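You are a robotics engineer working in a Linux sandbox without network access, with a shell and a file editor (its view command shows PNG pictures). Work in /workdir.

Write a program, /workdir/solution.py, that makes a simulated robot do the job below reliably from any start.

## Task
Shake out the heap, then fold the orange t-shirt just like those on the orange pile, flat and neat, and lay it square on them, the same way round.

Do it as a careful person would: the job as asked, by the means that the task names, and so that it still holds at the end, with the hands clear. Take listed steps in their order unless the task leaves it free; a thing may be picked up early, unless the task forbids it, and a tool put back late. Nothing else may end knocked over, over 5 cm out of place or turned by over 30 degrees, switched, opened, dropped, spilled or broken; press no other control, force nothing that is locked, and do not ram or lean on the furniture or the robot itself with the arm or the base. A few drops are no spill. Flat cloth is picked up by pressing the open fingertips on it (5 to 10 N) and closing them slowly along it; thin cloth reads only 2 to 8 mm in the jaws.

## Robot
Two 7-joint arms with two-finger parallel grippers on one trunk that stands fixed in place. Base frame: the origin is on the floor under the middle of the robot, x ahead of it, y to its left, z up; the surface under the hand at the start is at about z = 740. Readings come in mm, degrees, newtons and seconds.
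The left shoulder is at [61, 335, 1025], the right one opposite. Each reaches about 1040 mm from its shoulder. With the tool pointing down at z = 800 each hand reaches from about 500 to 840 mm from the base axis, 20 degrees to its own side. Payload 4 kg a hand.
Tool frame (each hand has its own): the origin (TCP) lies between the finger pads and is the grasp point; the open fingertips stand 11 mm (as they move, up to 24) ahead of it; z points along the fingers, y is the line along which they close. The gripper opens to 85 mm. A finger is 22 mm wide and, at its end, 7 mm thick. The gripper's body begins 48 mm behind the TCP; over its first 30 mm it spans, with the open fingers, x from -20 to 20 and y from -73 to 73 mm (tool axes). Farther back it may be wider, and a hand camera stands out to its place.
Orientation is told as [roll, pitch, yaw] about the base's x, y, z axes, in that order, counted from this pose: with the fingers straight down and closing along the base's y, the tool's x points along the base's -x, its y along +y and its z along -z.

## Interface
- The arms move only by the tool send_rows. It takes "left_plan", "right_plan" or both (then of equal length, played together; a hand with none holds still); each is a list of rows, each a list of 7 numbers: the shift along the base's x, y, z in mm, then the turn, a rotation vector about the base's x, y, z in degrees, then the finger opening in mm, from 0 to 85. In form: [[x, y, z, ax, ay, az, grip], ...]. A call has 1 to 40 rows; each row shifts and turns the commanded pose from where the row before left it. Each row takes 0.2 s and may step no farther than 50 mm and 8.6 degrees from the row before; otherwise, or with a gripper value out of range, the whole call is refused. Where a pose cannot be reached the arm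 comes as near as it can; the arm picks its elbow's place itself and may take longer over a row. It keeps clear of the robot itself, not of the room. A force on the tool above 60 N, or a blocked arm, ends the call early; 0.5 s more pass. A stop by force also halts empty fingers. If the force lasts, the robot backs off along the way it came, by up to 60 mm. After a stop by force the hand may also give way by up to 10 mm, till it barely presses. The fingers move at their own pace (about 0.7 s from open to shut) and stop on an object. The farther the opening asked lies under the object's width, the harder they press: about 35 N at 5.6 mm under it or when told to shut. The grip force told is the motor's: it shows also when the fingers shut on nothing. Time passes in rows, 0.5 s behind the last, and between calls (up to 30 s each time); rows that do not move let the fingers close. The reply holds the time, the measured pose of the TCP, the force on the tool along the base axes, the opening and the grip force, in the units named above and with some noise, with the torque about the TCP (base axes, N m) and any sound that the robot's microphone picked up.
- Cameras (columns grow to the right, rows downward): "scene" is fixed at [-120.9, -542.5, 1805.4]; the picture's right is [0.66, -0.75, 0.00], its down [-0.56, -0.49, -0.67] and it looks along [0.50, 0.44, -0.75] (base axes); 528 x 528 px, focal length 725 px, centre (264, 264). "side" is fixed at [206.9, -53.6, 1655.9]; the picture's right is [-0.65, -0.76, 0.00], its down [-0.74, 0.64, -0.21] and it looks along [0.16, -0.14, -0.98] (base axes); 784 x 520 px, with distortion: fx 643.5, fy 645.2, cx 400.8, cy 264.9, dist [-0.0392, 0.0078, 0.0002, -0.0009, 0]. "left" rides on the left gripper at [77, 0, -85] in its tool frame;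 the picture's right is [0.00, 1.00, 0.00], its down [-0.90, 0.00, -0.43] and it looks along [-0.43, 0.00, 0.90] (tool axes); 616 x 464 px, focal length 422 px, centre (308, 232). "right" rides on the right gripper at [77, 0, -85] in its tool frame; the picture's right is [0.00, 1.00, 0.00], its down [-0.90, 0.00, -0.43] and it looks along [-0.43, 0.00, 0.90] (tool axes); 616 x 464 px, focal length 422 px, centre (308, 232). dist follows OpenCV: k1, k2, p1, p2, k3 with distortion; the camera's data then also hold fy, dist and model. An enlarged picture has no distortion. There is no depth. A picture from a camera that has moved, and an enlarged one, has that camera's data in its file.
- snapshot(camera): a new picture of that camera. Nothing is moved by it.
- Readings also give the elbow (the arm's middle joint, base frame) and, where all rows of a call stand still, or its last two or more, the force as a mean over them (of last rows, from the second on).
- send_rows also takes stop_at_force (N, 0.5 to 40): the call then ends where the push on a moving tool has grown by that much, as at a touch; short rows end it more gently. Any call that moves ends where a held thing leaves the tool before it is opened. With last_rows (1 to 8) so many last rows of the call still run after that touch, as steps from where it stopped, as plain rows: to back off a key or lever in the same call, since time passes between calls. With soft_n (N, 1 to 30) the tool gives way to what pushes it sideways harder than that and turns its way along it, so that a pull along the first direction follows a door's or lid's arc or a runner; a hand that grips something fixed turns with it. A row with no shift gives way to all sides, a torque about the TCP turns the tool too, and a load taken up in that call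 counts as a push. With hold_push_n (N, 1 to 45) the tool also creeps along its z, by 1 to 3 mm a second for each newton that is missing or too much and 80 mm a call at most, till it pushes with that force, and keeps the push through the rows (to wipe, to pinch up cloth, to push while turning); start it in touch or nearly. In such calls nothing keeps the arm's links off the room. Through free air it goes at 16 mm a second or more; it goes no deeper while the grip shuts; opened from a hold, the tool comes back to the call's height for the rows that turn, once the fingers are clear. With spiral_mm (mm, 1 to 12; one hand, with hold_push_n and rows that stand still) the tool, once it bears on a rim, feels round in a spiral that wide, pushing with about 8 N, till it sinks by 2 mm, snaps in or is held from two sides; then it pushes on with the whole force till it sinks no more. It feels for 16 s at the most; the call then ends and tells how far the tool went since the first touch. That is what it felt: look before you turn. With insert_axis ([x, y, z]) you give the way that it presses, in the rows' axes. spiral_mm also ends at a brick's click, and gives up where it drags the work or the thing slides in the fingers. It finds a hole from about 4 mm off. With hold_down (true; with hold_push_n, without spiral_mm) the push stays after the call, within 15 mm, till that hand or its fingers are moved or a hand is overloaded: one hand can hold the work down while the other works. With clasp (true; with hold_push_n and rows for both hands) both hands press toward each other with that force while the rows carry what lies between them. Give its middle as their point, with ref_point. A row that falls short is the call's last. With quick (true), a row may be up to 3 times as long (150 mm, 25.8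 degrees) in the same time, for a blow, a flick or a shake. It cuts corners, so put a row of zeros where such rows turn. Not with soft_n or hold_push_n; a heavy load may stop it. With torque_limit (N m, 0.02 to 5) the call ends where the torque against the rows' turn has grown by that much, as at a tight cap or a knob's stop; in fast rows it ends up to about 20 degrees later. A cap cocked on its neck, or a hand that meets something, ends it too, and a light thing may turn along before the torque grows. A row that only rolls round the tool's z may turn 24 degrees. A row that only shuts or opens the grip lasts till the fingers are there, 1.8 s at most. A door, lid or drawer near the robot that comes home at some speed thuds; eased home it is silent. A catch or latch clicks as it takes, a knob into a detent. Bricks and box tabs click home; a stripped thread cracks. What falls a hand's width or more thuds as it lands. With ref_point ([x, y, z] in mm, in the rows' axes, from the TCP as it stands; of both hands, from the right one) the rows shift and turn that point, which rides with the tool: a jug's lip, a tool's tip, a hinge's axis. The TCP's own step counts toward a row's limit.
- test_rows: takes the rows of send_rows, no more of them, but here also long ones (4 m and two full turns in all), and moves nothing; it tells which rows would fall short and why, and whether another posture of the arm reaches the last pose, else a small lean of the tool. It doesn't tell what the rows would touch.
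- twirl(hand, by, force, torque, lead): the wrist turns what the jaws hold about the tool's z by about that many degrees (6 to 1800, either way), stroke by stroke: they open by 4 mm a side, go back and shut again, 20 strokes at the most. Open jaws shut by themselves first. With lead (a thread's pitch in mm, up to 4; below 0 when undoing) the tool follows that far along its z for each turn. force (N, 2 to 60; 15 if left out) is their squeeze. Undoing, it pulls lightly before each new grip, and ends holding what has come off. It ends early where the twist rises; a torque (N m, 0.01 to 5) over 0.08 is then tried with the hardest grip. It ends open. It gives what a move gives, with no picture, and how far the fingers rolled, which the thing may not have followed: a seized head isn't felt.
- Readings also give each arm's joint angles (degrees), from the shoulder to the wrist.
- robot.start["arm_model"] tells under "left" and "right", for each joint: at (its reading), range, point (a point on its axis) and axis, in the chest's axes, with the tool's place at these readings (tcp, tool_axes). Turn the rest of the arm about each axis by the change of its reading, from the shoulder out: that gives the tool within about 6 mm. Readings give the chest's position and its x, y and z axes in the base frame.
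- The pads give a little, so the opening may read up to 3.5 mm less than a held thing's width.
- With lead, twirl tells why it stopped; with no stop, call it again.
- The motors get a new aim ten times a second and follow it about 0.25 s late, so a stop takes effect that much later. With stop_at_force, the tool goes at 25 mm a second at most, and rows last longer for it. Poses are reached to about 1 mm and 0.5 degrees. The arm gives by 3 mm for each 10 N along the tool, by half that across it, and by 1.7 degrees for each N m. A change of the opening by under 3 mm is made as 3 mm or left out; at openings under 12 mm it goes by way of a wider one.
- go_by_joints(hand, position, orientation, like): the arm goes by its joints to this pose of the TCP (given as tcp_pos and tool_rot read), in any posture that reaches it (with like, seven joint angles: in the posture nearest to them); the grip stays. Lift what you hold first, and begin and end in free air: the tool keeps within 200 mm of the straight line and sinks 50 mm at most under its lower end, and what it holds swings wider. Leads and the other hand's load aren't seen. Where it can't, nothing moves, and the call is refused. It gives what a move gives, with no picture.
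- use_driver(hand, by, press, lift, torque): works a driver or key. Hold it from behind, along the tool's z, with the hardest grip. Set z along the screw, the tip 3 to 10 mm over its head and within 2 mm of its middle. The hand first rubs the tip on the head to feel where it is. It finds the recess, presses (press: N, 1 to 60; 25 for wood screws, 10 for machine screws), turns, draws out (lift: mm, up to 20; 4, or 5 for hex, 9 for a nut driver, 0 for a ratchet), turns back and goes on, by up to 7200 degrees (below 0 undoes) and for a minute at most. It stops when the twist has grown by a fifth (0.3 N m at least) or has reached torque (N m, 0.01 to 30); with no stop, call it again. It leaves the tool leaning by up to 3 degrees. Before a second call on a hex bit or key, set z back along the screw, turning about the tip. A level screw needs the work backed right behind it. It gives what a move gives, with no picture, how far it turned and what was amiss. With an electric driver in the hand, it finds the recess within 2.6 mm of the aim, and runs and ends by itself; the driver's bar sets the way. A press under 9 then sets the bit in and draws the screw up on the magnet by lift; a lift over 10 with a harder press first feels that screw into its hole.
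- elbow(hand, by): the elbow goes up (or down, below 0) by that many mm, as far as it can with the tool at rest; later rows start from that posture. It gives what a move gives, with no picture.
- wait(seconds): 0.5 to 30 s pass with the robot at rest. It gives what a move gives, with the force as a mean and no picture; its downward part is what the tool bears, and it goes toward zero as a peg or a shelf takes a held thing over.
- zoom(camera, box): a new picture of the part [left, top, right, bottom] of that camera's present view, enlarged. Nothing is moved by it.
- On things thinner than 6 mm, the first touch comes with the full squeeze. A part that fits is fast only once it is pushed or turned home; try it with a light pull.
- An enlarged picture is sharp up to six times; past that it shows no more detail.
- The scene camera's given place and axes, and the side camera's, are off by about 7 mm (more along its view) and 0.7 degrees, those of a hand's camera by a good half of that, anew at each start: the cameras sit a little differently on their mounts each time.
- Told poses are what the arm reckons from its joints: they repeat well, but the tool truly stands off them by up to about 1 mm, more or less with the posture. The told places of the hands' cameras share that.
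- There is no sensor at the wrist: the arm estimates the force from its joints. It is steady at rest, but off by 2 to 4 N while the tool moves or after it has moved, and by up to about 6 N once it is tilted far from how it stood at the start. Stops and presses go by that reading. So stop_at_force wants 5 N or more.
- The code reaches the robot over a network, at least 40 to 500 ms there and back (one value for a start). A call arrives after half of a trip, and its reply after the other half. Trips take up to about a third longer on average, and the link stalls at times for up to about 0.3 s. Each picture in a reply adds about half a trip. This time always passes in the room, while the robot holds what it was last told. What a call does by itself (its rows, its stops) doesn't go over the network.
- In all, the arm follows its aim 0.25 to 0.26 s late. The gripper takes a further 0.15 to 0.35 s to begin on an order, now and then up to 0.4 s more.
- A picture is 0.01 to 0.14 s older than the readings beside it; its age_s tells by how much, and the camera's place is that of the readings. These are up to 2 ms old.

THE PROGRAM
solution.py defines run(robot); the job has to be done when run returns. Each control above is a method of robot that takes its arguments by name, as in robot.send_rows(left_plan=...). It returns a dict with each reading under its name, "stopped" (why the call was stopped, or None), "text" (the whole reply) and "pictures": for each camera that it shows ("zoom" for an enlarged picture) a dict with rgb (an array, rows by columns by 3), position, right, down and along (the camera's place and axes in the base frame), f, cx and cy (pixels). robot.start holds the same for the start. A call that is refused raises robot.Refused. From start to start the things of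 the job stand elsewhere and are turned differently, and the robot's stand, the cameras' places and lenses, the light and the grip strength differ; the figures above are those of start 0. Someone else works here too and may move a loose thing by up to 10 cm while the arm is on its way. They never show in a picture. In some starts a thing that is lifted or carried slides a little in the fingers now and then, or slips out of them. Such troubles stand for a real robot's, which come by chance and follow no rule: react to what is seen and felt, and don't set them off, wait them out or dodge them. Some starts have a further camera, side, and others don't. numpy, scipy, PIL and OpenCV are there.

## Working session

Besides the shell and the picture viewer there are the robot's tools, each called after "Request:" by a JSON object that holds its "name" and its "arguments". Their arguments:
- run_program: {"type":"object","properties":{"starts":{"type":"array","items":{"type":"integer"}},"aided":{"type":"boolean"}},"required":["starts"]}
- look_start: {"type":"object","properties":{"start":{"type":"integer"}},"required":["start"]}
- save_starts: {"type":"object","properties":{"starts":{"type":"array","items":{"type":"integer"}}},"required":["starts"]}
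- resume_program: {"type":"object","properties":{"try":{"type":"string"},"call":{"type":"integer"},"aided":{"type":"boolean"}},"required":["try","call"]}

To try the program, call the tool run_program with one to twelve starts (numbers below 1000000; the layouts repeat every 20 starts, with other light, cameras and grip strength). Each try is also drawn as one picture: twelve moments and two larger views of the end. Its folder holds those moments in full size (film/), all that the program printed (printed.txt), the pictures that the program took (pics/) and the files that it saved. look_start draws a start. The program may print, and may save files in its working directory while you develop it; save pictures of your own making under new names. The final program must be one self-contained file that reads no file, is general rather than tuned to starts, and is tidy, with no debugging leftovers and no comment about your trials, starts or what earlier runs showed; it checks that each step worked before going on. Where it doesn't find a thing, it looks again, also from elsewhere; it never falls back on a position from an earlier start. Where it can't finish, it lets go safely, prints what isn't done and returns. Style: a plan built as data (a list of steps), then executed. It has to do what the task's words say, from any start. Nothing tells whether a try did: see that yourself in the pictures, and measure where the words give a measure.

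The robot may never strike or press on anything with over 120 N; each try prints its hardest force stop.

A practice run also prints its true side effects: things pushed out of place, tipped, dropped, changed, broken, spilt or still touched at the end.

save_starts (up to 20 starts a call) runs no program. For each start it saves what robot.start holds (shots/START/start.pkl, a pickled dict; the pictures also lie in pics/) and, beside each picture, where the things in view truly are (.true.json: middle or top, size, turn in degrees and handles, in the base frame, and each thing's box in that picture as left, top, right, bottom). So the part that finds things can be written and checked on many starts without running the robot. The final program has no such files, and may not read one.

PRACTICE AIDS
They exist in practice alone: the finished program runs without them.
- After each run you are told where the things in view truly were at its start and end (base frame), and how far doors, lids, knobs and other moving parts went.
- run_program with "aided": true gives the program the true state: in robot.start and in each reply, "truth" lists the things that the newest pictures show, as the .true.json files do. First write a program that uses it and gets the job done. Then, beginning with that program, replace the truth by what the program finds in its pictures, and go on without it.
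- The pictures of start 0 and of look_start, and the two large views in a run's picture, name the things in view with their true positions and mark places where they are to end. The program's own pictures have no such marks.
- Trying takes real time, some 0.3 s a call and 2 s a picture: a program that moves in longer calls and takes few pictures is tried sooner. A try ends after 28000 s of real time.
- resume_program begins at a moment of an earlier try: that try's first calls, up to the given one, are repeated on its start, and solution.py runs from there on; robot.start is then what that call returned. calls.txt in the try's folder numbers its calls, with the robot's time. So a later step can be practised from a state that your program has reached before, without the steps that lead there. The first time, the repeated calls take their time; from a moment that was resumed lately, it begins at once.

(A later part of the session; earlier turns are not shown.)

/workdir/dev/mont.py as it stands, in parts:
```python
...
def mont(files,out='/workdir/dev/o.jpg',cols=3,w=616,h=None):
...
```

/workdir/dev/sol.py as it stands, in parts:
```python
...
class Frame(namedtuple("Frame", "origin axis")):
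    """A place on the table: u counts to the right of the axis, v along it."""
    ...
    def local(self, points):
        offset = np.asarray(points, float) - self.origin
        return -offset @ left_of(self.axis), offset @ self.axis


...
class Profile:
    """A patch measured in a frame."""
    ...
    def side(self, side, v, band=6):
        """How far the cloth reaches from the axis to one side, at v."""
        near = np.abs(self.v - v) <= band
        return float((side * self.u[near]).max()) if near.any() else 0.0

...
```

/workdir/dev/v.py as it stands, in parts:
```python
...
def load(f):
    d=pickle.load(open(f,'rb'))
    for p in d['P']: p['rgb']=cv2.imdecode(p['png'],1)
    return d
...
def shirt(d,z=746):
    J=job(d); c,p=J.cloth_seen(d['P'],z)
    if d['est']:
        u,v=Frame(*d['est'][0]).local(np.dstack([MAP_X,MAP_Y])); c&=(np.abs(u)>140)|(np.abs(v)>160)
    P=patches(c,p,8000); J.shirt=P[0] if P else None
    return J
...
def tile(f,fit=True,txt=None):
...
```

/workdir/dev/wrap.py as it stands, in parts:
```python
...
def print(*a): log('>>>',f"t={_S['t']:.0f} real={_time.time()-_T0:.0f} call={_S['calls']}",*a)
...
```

View /workdir/dev/o.jpg

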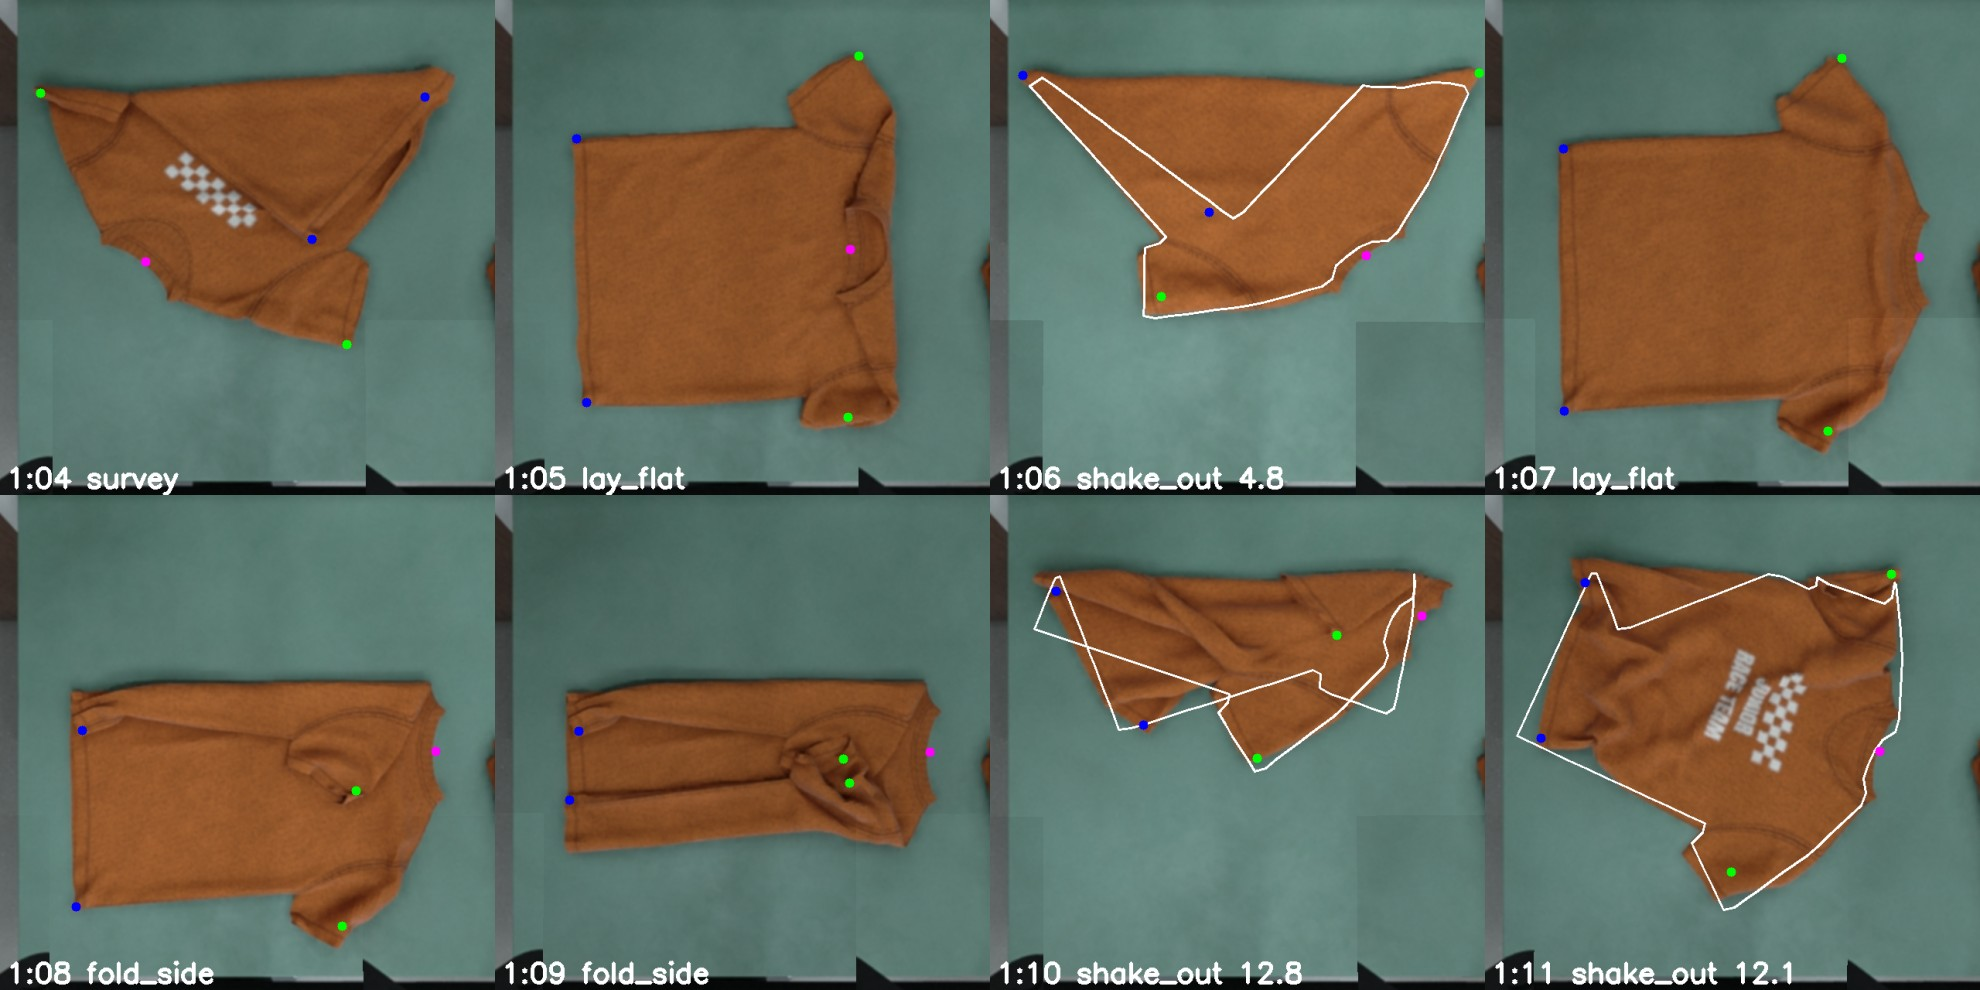

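```bash
cd /workdir; grep "lay_flat\|fold_" runs/021_start1/log.txt | grep -v "look\|home\|TRUTH" | cut -c1-250; python3 - <<'E'
exec(open('/workdir/dev/fake.py').read())
T=[]
for n in ('L07_lay_flat','L08_fold_side','L09_fold_side'):
    d=load(f'runs/021_start1/{n}.pkl'); T.append(cv2.convertScaleAbs(tile(f'runs/021_start1/{n}.pkl',txt=' ')[60:620,60:640],alpha=1.5))
    if d['frame']:
        F=Frame(*d['frame']); print(F,np.round(F.local(np.array(d['truth']['own_corners']+[d['truth']['neck']])[:,:2])).T,d['truth']['top_z'])
        J=shirt(d,748); S=Profile(J.shirt,F); print([[round(S.side(s,v)) for v in range(10,460,20)] for s in(1,-1)])
mont(T,cols=3,w=660)
E
cat dev/e6.py | head -30
```

```text
#26  travel<pinch<lay_flat t=211.8 r=357  | l [614 207 786] [   0    0 -130] F[-1.4, -0.5, -0.6] w30.0 j[ 12  50   0  78   0  51 -62] | r [423 -22 785] [   0    0 -130] F[-1.2, -1.8, -0.1] w30.4 j[ 32  43 -13  99  14  40  -2] 
#27  pinch<lay_flat t=213.6 r=361  | l [616 207 767] [   0    0 -130] F[-0.2, 0.6, 0.5] w30.0 j[ 12  52   0  79   0  49 -62] | r [424 -22 766] [   0    0 -130] F[-0.2, 0.1, 0.5] w30.4 j[ 32  45 -12 100  14  37  -3] 
#28  pinch<lay_flat t=220.7 r=385  | l [617 206 768] [   1    0 -130] F[-0.2, -0.4, 6.2] w3.6 j[ 13  52   0  79  -1  48 -62] | r [424 -22 766] [   0    0 -130] F[0.5, -0.2, 6.1] w3.1 j[ 32  45 -12 100  14  37  -2] 
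#29  travel<lay_flat t=224.5 r=399  | l [ 425  228 1241] [  3  -1 -90] F[-1.2, -1.2, 0.5] w3.1 j[  24    9   11   61   -2  107 -103] | r [ 427  -75 1242] [  6   4 -90] F[-1.0, -2.2, -0.8] w3.1 j[ 19  19 -29  50  11 107  48] 
#30  shake<lay_flat t=228.4 r=413  | l [ 426  228 1241] [  3  -1 -90] F[-0.4, -0.2, -0.2] w3.1 j[  24    9   11   61   -2  107 -103] | r [ 427  -75 1242] [  6   4 -90] F[-0.4, -0.2, -2.0] w3.1 j[ 19  19 -28  50  11 106  48] 
#31  travel<lay_flat t=237.1 r=444  | l [ 636 -191  772] [   9    9 -179] F[-1.6, -0.9, 2.1] w3.1 j[ 39  74 -12  30  12  64 -46] | r [ 340 -195  773] [   0    0 -180] F[-0.3, 0.0, 0.6] w2.7 j[ 18  32  -9 132  16  17 -41] 
#32  set_grip<let_go<lay_flat t=238.4 r=448  | l [ 636 -191  772] [   9    9 -179] F[-1.7, -1.4, 2.3] w28.3 j[ 39  74 -12  30  12  64 -46] | r [ 340 -195  773] [   0    0 -180] F[-0.9, -0.6, -0.7] w27.9 j[ 18  32  -9 132  16  17 -42] 
#33  let_go<lay_flat t=241.2 r=453  | l [ 628 -183  895] [   9    9 -179] F[-0.8, -1.2, -0.2] w28.3 j[ 40  66 -12  25  11  77 -45] | r [ 340 -195  897] [   0    0 -180] F[-0.5, 0.2, -1.9] w27.9 j[ 10  14 -18 123   6  44 -32] 
#66  travel<pinch<lay_flat t=325.8 r=586  | l [440 -25 786] [  0   0 129] F[-1.8, -0.3, 1.4] w29.6 j[ 31  48 -20  90  20  46  -8] | r [ 624 -252  786] [  0   0 129] F[-2.1, -1.2, -1.2] w30.0 j[ 13  50  10  79 -10  52 -52] 
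#67  pinch<lay_flat t=327.6 r=590  | l [441 -25 767] [  0   0 129] F[-1.9, -1.1, 2.1] w30.0 j[ 32  49 -19  90  21  44  -8] | r [ 624 -252  766] [  0   0 129] F[0.0, -0.9, -0.8] w30.0 j[ 13  52  10  79 -10  49 -52] 
#68  pinch<lay_flat t=334.6 r=620  | l [441 -25 767] [  0   0 129] F[-0.8, -0.7, 7.0] w3.1 j[ 31  49 -19  90  20  44  -8] | r [ 626 -251  766] [  0   0 129] F[-1.5, 0.8, 6.7] w4.0 j[ 13  52  10  79 -10  49 -51] 
#69  travel<lay_flat t=338.3 r=635  | l [ 428  223 1243] [-4  1 90] F[-1.7, -1.9, -1.6] w3.1 j[ -8  12 -34  59   8 107  67] | r [ 425  -73 1241] [-5 -4 90] F[-1.0, -0.4, -1.7] w3.6 j[  46   16   19   52   -7  106 -121] 
#70  shake<lay_flat t=342.4 r=648  | l [ 428  223 1242] [-4  1 90] F[-1.8, -1.9, -1.0] w3.1 j[-10  12 -37  59   8 107  67] | r [ 426  -73 1240] [-5 -4 90] F[0.2, -0.1, -2.3] w4.0 j[  46   17   18   52   -7  106 -120] 
#71  travel<lay_flat t=350.2 r=675  | l [ 344 -194  773] [  0   0 180] F[-0.8, -0.9, -0.9] w3.1 j[ 47  59 -31  71  32  58 -82] | r [ 636 -195  773] [  0   0 180] F[-1.0, -1.1, -1.4] w3.6 j[ 14  54   2  74  -3  52 -11] 
#72  set_grip<let_go<lay_flat t=351.6 r=678  | l [ 344 -194  773] [  0   0 180] F[-1.2, -0.8, -0.8] w28.3 j[ 47  59 -31  71  32  58 -82] | r [ 636 -194  773] [  0   0 180] F[-1.0, -0.6, -1.1] w28.3 j[ 15  54   3  73  -3  53 -12] 
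#73  let_go<lay_flat t=354.2 r=681  | l [ 343 -194  898] [  0   0 180] F[-0.5, -0.8, -0.8] w28.3 j[ 46  50 -35  64  27  73 -78] | r [ 636 -193  897] [  0   0 180] F[-0.4, -0.4, -1.4] w28.3 j[ 15  45   3  66  -2  69 -12] 
#82  travel<pinch<fold_over<fold_side t=377.5 r=690  | l [624 193 787] [ 0  0 91] F[-2.3, -1.1, -0.5] w31.9 j[  4  54 -19  75  19  55  62] | r [ 726 -137  786] [  0   0 -89] F[-0.5, 0.9, -0.8] w31.5 j[ 13  69 -12  37  12  75  70] 
#83  pinch<fold_over<fold_side t=379.4 r=694  | l [624 193 766] [ 0  0 91] F[0.0, 0.2, 1.6] w31.9 j[  4  55 -19  75  20  53  62] | r [ 726 -137  766] [  0   0 -89] F[-0.8, -0.4, 0.8] w31.9 j[ 13  70 -12  38  12  73  70] 
#84  pinch<fold_over<fold_side t=381.6 r=701  | l [612 193 767] [ 0  0 91] F[1.7, -1.1, 5.3] w2.3 j[  4  54 -19  79  20  50  60] | r [ 713 -137  766] [  0   0 -89] F[0.1, -0.4, 6.8] w3.1 j[ 13  67 -12  45  12  68  69] 
#85  travel<fold_over<fold_side t=386.4 r=717  | l [534 194 776] [ 0  0 91] F[-0.2, -0.7, 1.6] w2.3 j[  4  46 -19  95  20  42  56] | r [ 442 -140  774] [  0   0 -89] F[-0.5, 0.0, 2.1] w2.7 j[ 18  40 -12 109  14  33  52] 
#86  set_grip<let_go<fold_over<fold_side t=387.8 r=721  | l [534 194 775] [ 0  0 91] F[-0.7, -0.9, 0.9] w28.3 j[  5  46 -18  95  20  42  56] | r [ 442 -140  774] [  0   0 -89] F[-0.8, 0.0, 1.8] w27.9 j[ 18  40 -12 109  14  33  52] 
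#87  let_go<fold_over<fold_side t=389.7 r=724  | l [534 194 900] [ 0  0 91] F[-1.3, -0.8, 0.5] w28.3 j[  2  35 -23  89  15  60  60] | r [ 442 -140  899] [  0   0 -89] F[-0.4, -0.9, -3.3] w27.9 j[ 14  27 -18 102  10  52  56] 
#95  travel<pinch<fold_over<fold_side t=407.7 r=734  | l [299 193 786] [ 0  0 91] F[-1.6, -1.1, 0.0] w31.5 j[ 11  30 -24 137  38  20  21] | r [ 248 -115  786] [  0   0 -89] F[-1.0, -1.4, -2.2] w31.9 j[ 34  30 -20 135  31  19  10] 
#96  pinch<fold_over<fold_side t=409.5 r=739  | l [300 193 766] [ 0  0 91] F[-1.4, -0.5, 2.0] w31.5 j[ 16  33 -18 137  42  15  17] | r [ 248 -115  768] [  0   0 -89] F[0.2, -0.7, 0.9] w31.9 j[ 38  32 -14 136  34  14   8] 
#97  pinch<fold_over<fold_side t=411.6 r=747  | l [314 192 767] [ 0  0 91] F[-1.6, -2.0, 8.3] w2.3 j[ 14  34 -19 136  41  16  19] | r [ 263 -114  768] [  0   0 -89] F[0.0, -0.8, 6.8] w2.3 j[ 35  33 -16 134  34  16  10] 
#98  travel<fold_over<fold_side t=416.2 r=761  | l [404 196 778] [ 0  0 91] F[-1.1, -1.3, -0.8] w2.3 j[  1  38 -28 120  35  31  34] | r [ 500 -139  777] [  0   0 -89] F[0.1, -0.1, 0.3] w2.1 j[  7  46 -26  99  28  42  44] 
#99  set_grip<let_go<fold_over<fold_side t=417.7 r=765  | l [404 196 778] [ 0  0 91] F[-1.2, -1.0, -0.9] w28.3 j[  1  38 -28 120  35  31  34] | r [ 500 -139  777] [  0   0 -89] F[-0.6, -1.0, -0.7] w27.9 j[  7  46 -26  99  28  42  44] 
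#100  let_go<fold_over<fold_side t=419.6 r=769  | l [404 196 902] [ 0  0 91] F[-1.8, -1.6, -1.3] w28.3 j[ -9  25 -41 112  21  51  46] | r [ 500 -139  903] [  0   0 -89] F[-0.5, 0.9, -1.1] w27.9 j[  3  35 -32  91  21  60  50] 
Frame(origin=array([468.1, 207.5]), axis=array([ 0., -1.])) [[ 180.  -12.]
 [-159.   -1.]
 [-263.  363.]
 [ 218.  328.]
 [  -2.  454.]] 776.0
[[179, 178, 178, 177, 176, 175, 175, 175, 174, 173, 173, 173, 171, 216, 230, 242, 240, 211, 204, 188, 158, 118, 79], [163, 166, 167, 167, 168, 168, 167, 168, 167, 167, 166, 167, 168, 170, 218, 236, 251, 262, 253, 225, 200, 145, 102]]
Frame(origin=array([465.1, 216.4]), axis=array([ 0., -1.])) [[178.  -4.]
 [-50.   8.]
 [ 35. 361.]
 [210. 340.]
 [-14. 465.]] 774.0
[[178, 177, 176, 174, 173, 171, 171, 170, 168, 168, 166, 165, 165, 199, 216, 227, 235, 220, 199, 186, 173, 129, 90], [99, 98, 99, 103, 106, 107, 107, 107, 107, 106, 106, 105, 105, 106, 106, 106, 105, 105, 104, 104, 103, 103, 103]]
Frame(origin=array([465.1, 216.4]), axis=array([ 0., -1.])) [[ 40.  -3.]
 [-49.  10.]
 [ 25. 359.]
 [ -6. 352.]
 [-13. 464.]] 781.0
[[104, 104, 102, 101, 101, 99, 98, 95, 93, 92, 90, 88, 87, 85, 84, 83, 86, 94, 98, 102, 104, 106, 78], [98, 98, 99, 103, 106, 109, 109, 108, 109, 109, 108, 108, 108, 109, 109, 108, 108, 107, 106, 105, 104, 103, 104]]
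def run(robot):
    b=Bot4(robot); b.yc=yc=0
    X=A([1.,0]); Y=A([0,1.])
    tg=dict(left=(A([622.,197]),X,90),right=(A([722.,-135]),X,-90))
    b.nip(tg); b.fold(tg,A([586.,0]),X); b.release(tg); b.home(); b.look('far')
    tg=dict(left=(A([342.,190]),-X,90),right=(A([250.,-130]),-X,-90))
    b.nip(tg); b.fold(tg,A([378.,0]),-X,z1=760); b.release(tg); b.home(); b.look('near')
```

View /workdir/dev/o.jpg

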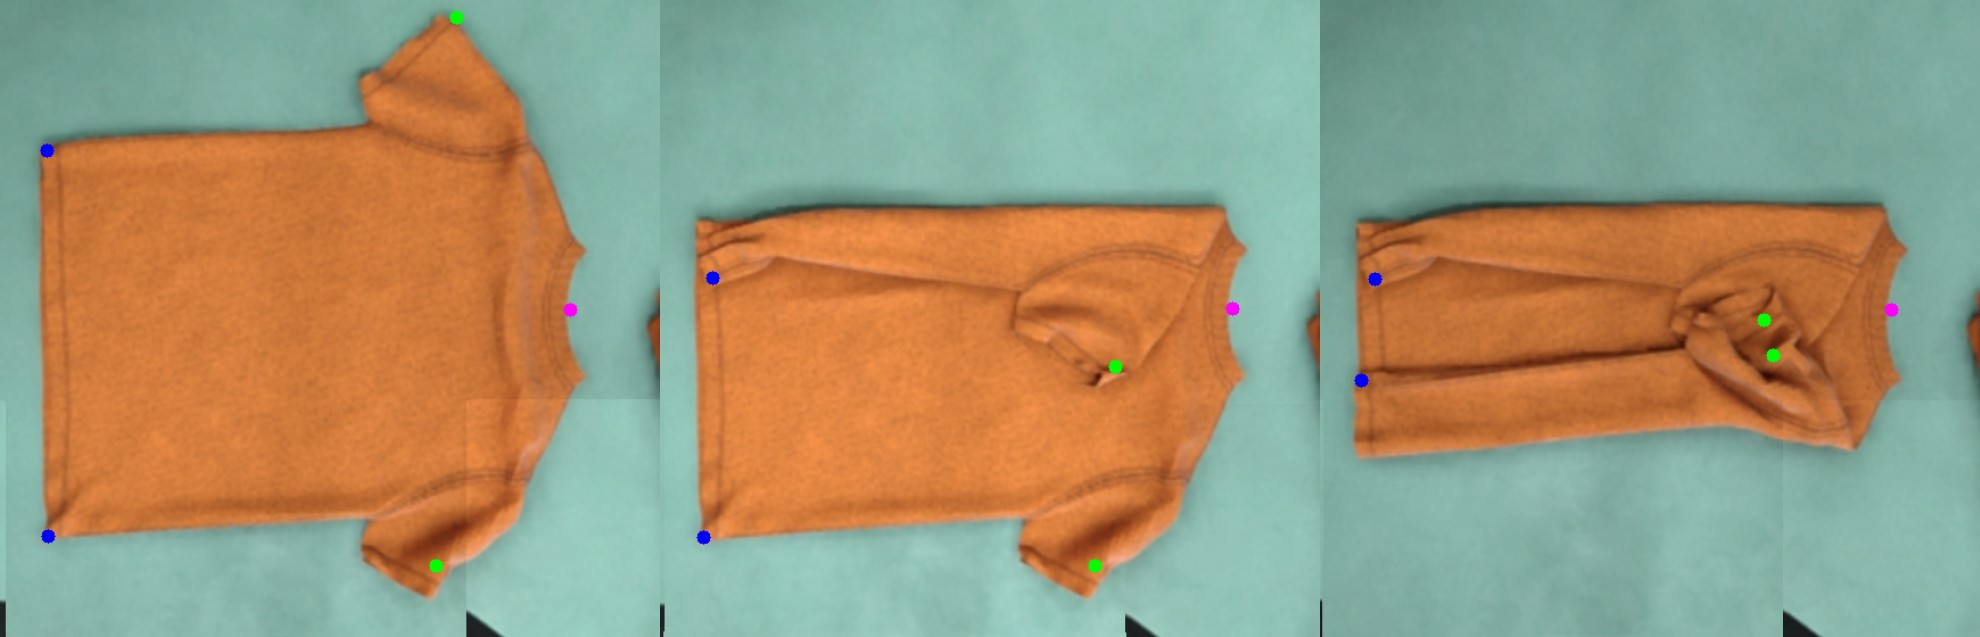

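```bash
cd /workdir; cat dev/e7.py dev/e8.py | cut -c1-220; grep -n "def fold" -A14 dev/base4.py | cut -c1-220; head -5 runs/021_start1/calls.txt | cut -c1-200; tail -2 runs/021_start1/calls.txt | cut -c1-200
```

```text
def run(robot):
    b=Bot4(robot); b.yc=yc=0
    X=A([1.,0]); Y=A([0,1.])
    tg=dict(left=(A([560.,-197]),-Y,180),right=(A([402.,-205]),-X,-90))
    b.nip(tg); b.fold(tg,A([0,-8.]),-Y,hi=.55,z1=768,step=30)
    b.snap('side','held')
    b.path(**{h:[(None,None,30)] for h in tg},tag='open')
    b.path(**{h:[(b.pos(h)+[0,55,0],None,30,5),(b.pos(h)+[0,65,70],None,30,3),(b.pos(h)+[0,40*SG[h],150],None,30)] for h in tg},tag='wipe')
    b.home(); b.look('half')
    b.path(left=[([480,330,830],ori(0,-30,90),85)]); b.snap('left','sideview'); b.home()
def run(robot):
    b=Bot4(robot); b.yc=yc=0; b.yw=dict(left=b.yaw('left'),right=b.yaw('right'))
    h='right'; c=A([478.,135])
    b.grip[h]=85
    b.carry([{h:([*c,860],-60)},{h:([*c,800],-60)}])
    b.path(right=[(b.pos(h)-[0,0,65],None,85)],step=5,stop_at_force=6,tag='touch')
    p=b.pos(h)
    b.path(right=[(None,None,85,2),([480,-10,p[2]],ori(0,0,-135),85,16)],hold_push_n=6,tag='place slide')
    b.path(right=[(b.pos(h)+[0,0,100],None,85)]); b.home(); b.look('slid')
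13:    def fold(s,tg,c,n,hi=.6,z1=756,step=20):
14-        way=[]
15-        for t in np.linspace(0,np.pi,7)[1:]:
16-            w={}
17-            for h,(p,o,y) in tg.items():
18-                r=(p-c)@n
19-                w[h]=([*(p-n*r*(1-np.cos(t))),744+hi*r*np.sin(t)**1.0+(z1-744)*min(1,t/1.)],y)
20-            way.append(w)
21-        s.carry(way,step=step,tag='fold')
1 3.7 s send_rows
2 7.0 s send_rows
3 7.2 s snapshot
4 7.4 s zoom
5 7.6 s zoom
236 546.7 s snapshot
237 549.8 s send_rows
```

```bash
cd /workdir && ls dev dev/src && wc -l dev/src/*.py && cat dev/src/a_head.py dev/src/b_vision.py
```

```text
dev:
all_left.jpg
all_right.jpg
all_scene.jpg
all_side.jpg
base0.py
base1.py
base2.py
base3.py
base4.py
base5.py
ds.pkl
ds.py
e1.py
e10.py
e11.py
e12.py
e13.py
e2.py
e3.py
e4.py
e5.py
e6.py
e7.py
e8.py
e9.py
fake.py
fit2.py
g.py
kin.py
mk.sh
mont.py
o.jpg
o0.jpg
o1.jpg
ov.py
rect.py
show.sh
sol.py
src
sum.sh
t.py
tfit.py
v.py
viewlook.py
wrap.py
x.py

dev/src:
a_head.py
b_vision.py
c_pattern.py
d_arms.py
e_job.py
   56 dev/src/a_head.py
   88 dev/src/b_vision.py
  182 dev/src/c_pattern.py
  214 dev/src/d_arms.py
  444 dev/src/e_job.py
  984 total
"""Shake out a heaped t-shirt, fold it like those on the pile, and lay it on them.

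Lengths are in mm and angles in degrees, in the robot's base frame.
"""
from collections import namedtuple

import cv2
import numpy as np
from scipy.spatial.transform import Rotation

TABLE_Z = 740.0
HANDS = ("left", "right")
SIDE = {"left": 1, "right": -1}


class Setback(Exception):
    """A step did not work; the plan goes on from that step's fallback."""


# ---------------------------------------------------------------- geometry

def unit(v):
    v = np.asarray(v, float)
    return v / max(np.linalg.norm(v), 1e-9)


def heading(v):
    return float(np.degrees(np.arctan2(v[1], v[0])))


def toward(angle):
    return np.array([np.cos(np.radians(angle)), np.sin(np.radians(angle))])


def left_of(v):
    return np.array([-v[1], v[0]])


def wrap(angle):
    return (angle + 180) % 360 - 180


def gap(a, b):
    return float(np.linalg.norm(np.asarray(a, float) - b))


class Frame(namedtuple("Frame", "origin axis")):
    """A place on the table: u counts to the right of the axis, v along it."""

    def world(self, u, v):
        return self.origin - left_of(self.axis) * u + self.axis * v

    def local(self, points):
        offset = np.asarray(points, float) - self.origin
        return -offset @ left_of(self.axis), offset @ self.axis


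# ---------------------------------------------------------------- pictures

MAP_CORNER = np.array([150.0, -900.0])      # top views have one cell per mm
MAP_X, MAP_Y = np.meshgrid(MAP_CORNER[0] + np.arange(730.0),
                           MAP_CORNER[1] + np.arange(1350.0), indexing="ij")


def top_view(picture, z):
    """The picture as a map of the level plane at height z; black where unseen."""
    offset = np.dstack([MAP_X, MAP_Y, np.full(MAP_X.shape, z)]) - picture["position"]
    depth = np.maximum(offset @ picture["along"], 1.0)
    col = offset @ picture["right"] / depth * picture["f"] + picture["cx"] - 0.5
    row = offset @ picture["down"] / depth * picture["f"] + picture["cy"] - 0.5
    smooth = cv2.GaussianBlur(picture["rgb"].astype(np.float32), (0, 0), 0.7)
    return cv2.remap(smooth, col.astype(np.float32), row.astype(np.float32), cv2.INTER_LINEAR)


def disc(size):
    return cv2.getStructuringElement(cv2.MORPH_ELLIPSE, (size, size))


def morph(mask, operation, size):
    return cv2.morphologyEx(mask.astype(np.uint8), operation, disc(size)) > 0


def cloth_in(view):
    """Masks of the orange cloth with its print, and of the print alone."""
    red, green, blue = np.moveaxis(view + 3, 2, 0)
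    orange = morph((red > 1.45 * green) & (red > 2.0 * blue), cv2.MORPH_OPEN, 3)
    if not orange.any():
        return orange, orange
    pale = (red > 0.88 * green) & (blue > 2.2 * np.median(blue[orange]))
    pale &= (red > 0.7 * np.median(red[orange])) & morph(orange, cv2.MORPH_CLOSE, 31)
    return morph(orange | pale, cv2.MORPH_CLOSE, 5), morph(pale, cv2.MORPH_OPEN, 3)


def signed_distance(mask):
    inside = mask.astype(np.uint8)
    return (cv2.distanceTransform(1 - inside, cv2.DIST_L2, 5)
            - cv2.distanceTransform(inside, cv2.DIST_L2, 5))


def look_up(field, corner, a, b):
    rows = np.clip(np.rint(a - corner[0]), 0, field.shape[0] - 1).astype(int)
    cols = np.clip(np.rint(b - corner[1]), 0, field.shape[1] - 1).astype(int)
    return field[rows, cols]


class Patch:
    """One connected piece of cloth in a top view."""

    def __init__(self, contour, pale):
        self.mask = cv2.fillPoly(np.zeros(pale.shape, np.uint8), [contour], 1) > 0
        self.outline = contour[:, 0, ::-1] + MAP_CORNER
        self.points = np.argwhere(self.mask) + MAP_CORNER
        self.printed = np.argwhere(self.mask & pale) + MAP_CORNER
        self.area = len(self.points)
        self.centre = self.points.mean(axis=0)
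        self.distance = signed_distance(self.mask)
        self.hull = cv2.convexHull(self.outline.astype(np.float32))[:, 0].astype(float)

    def outside(self, x, y):
        """How far points lie outside the patch; below zero inside."""
        return look_up(self.distance, MAP_CORNER, x, y)

    def nearest_edge(self, point):
        return self.outline[np.argmin(np.linalg.norm(self.outline - point, axis=1))]

    def inward(self, point, radius=35):
        """The direction that leads from a point of the outline into the cloth."""
        near = self.points[np.linalg.norm(self.points - point, axis=1) < radius]
        return unit(near.mean(axis=0) - point)

    def corners(self, tolerance):
        return cv2.approxPolyDP(self.hull.astype(np.float32), tolerance, True)[:, 0].astype(float)

    def bluntness(self, point, radius=70):
        """The share of a disc round a point that the cloth covers: a quarter at a square corner."""
        return (np.linalg.norm(self.points - point, axis=1) < radius).sum() / (np.pi * radius ** 2)


def patches(cloth, pale, least=2500):
    """The pieces of cloth in a mask, largest first."""
    contours = cv2.findContours(cloth.astype(np.uint8), cv2.RETR_EXTERNAL, cv2.CHAIN_APPROX_NONE)[0]
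    large = [c for c in contours if cv2.contourArea(c) >= least]
    return [Patch(c, pale) for c in sorted(large, key=cv2.contourArea, reverse=True)]
```

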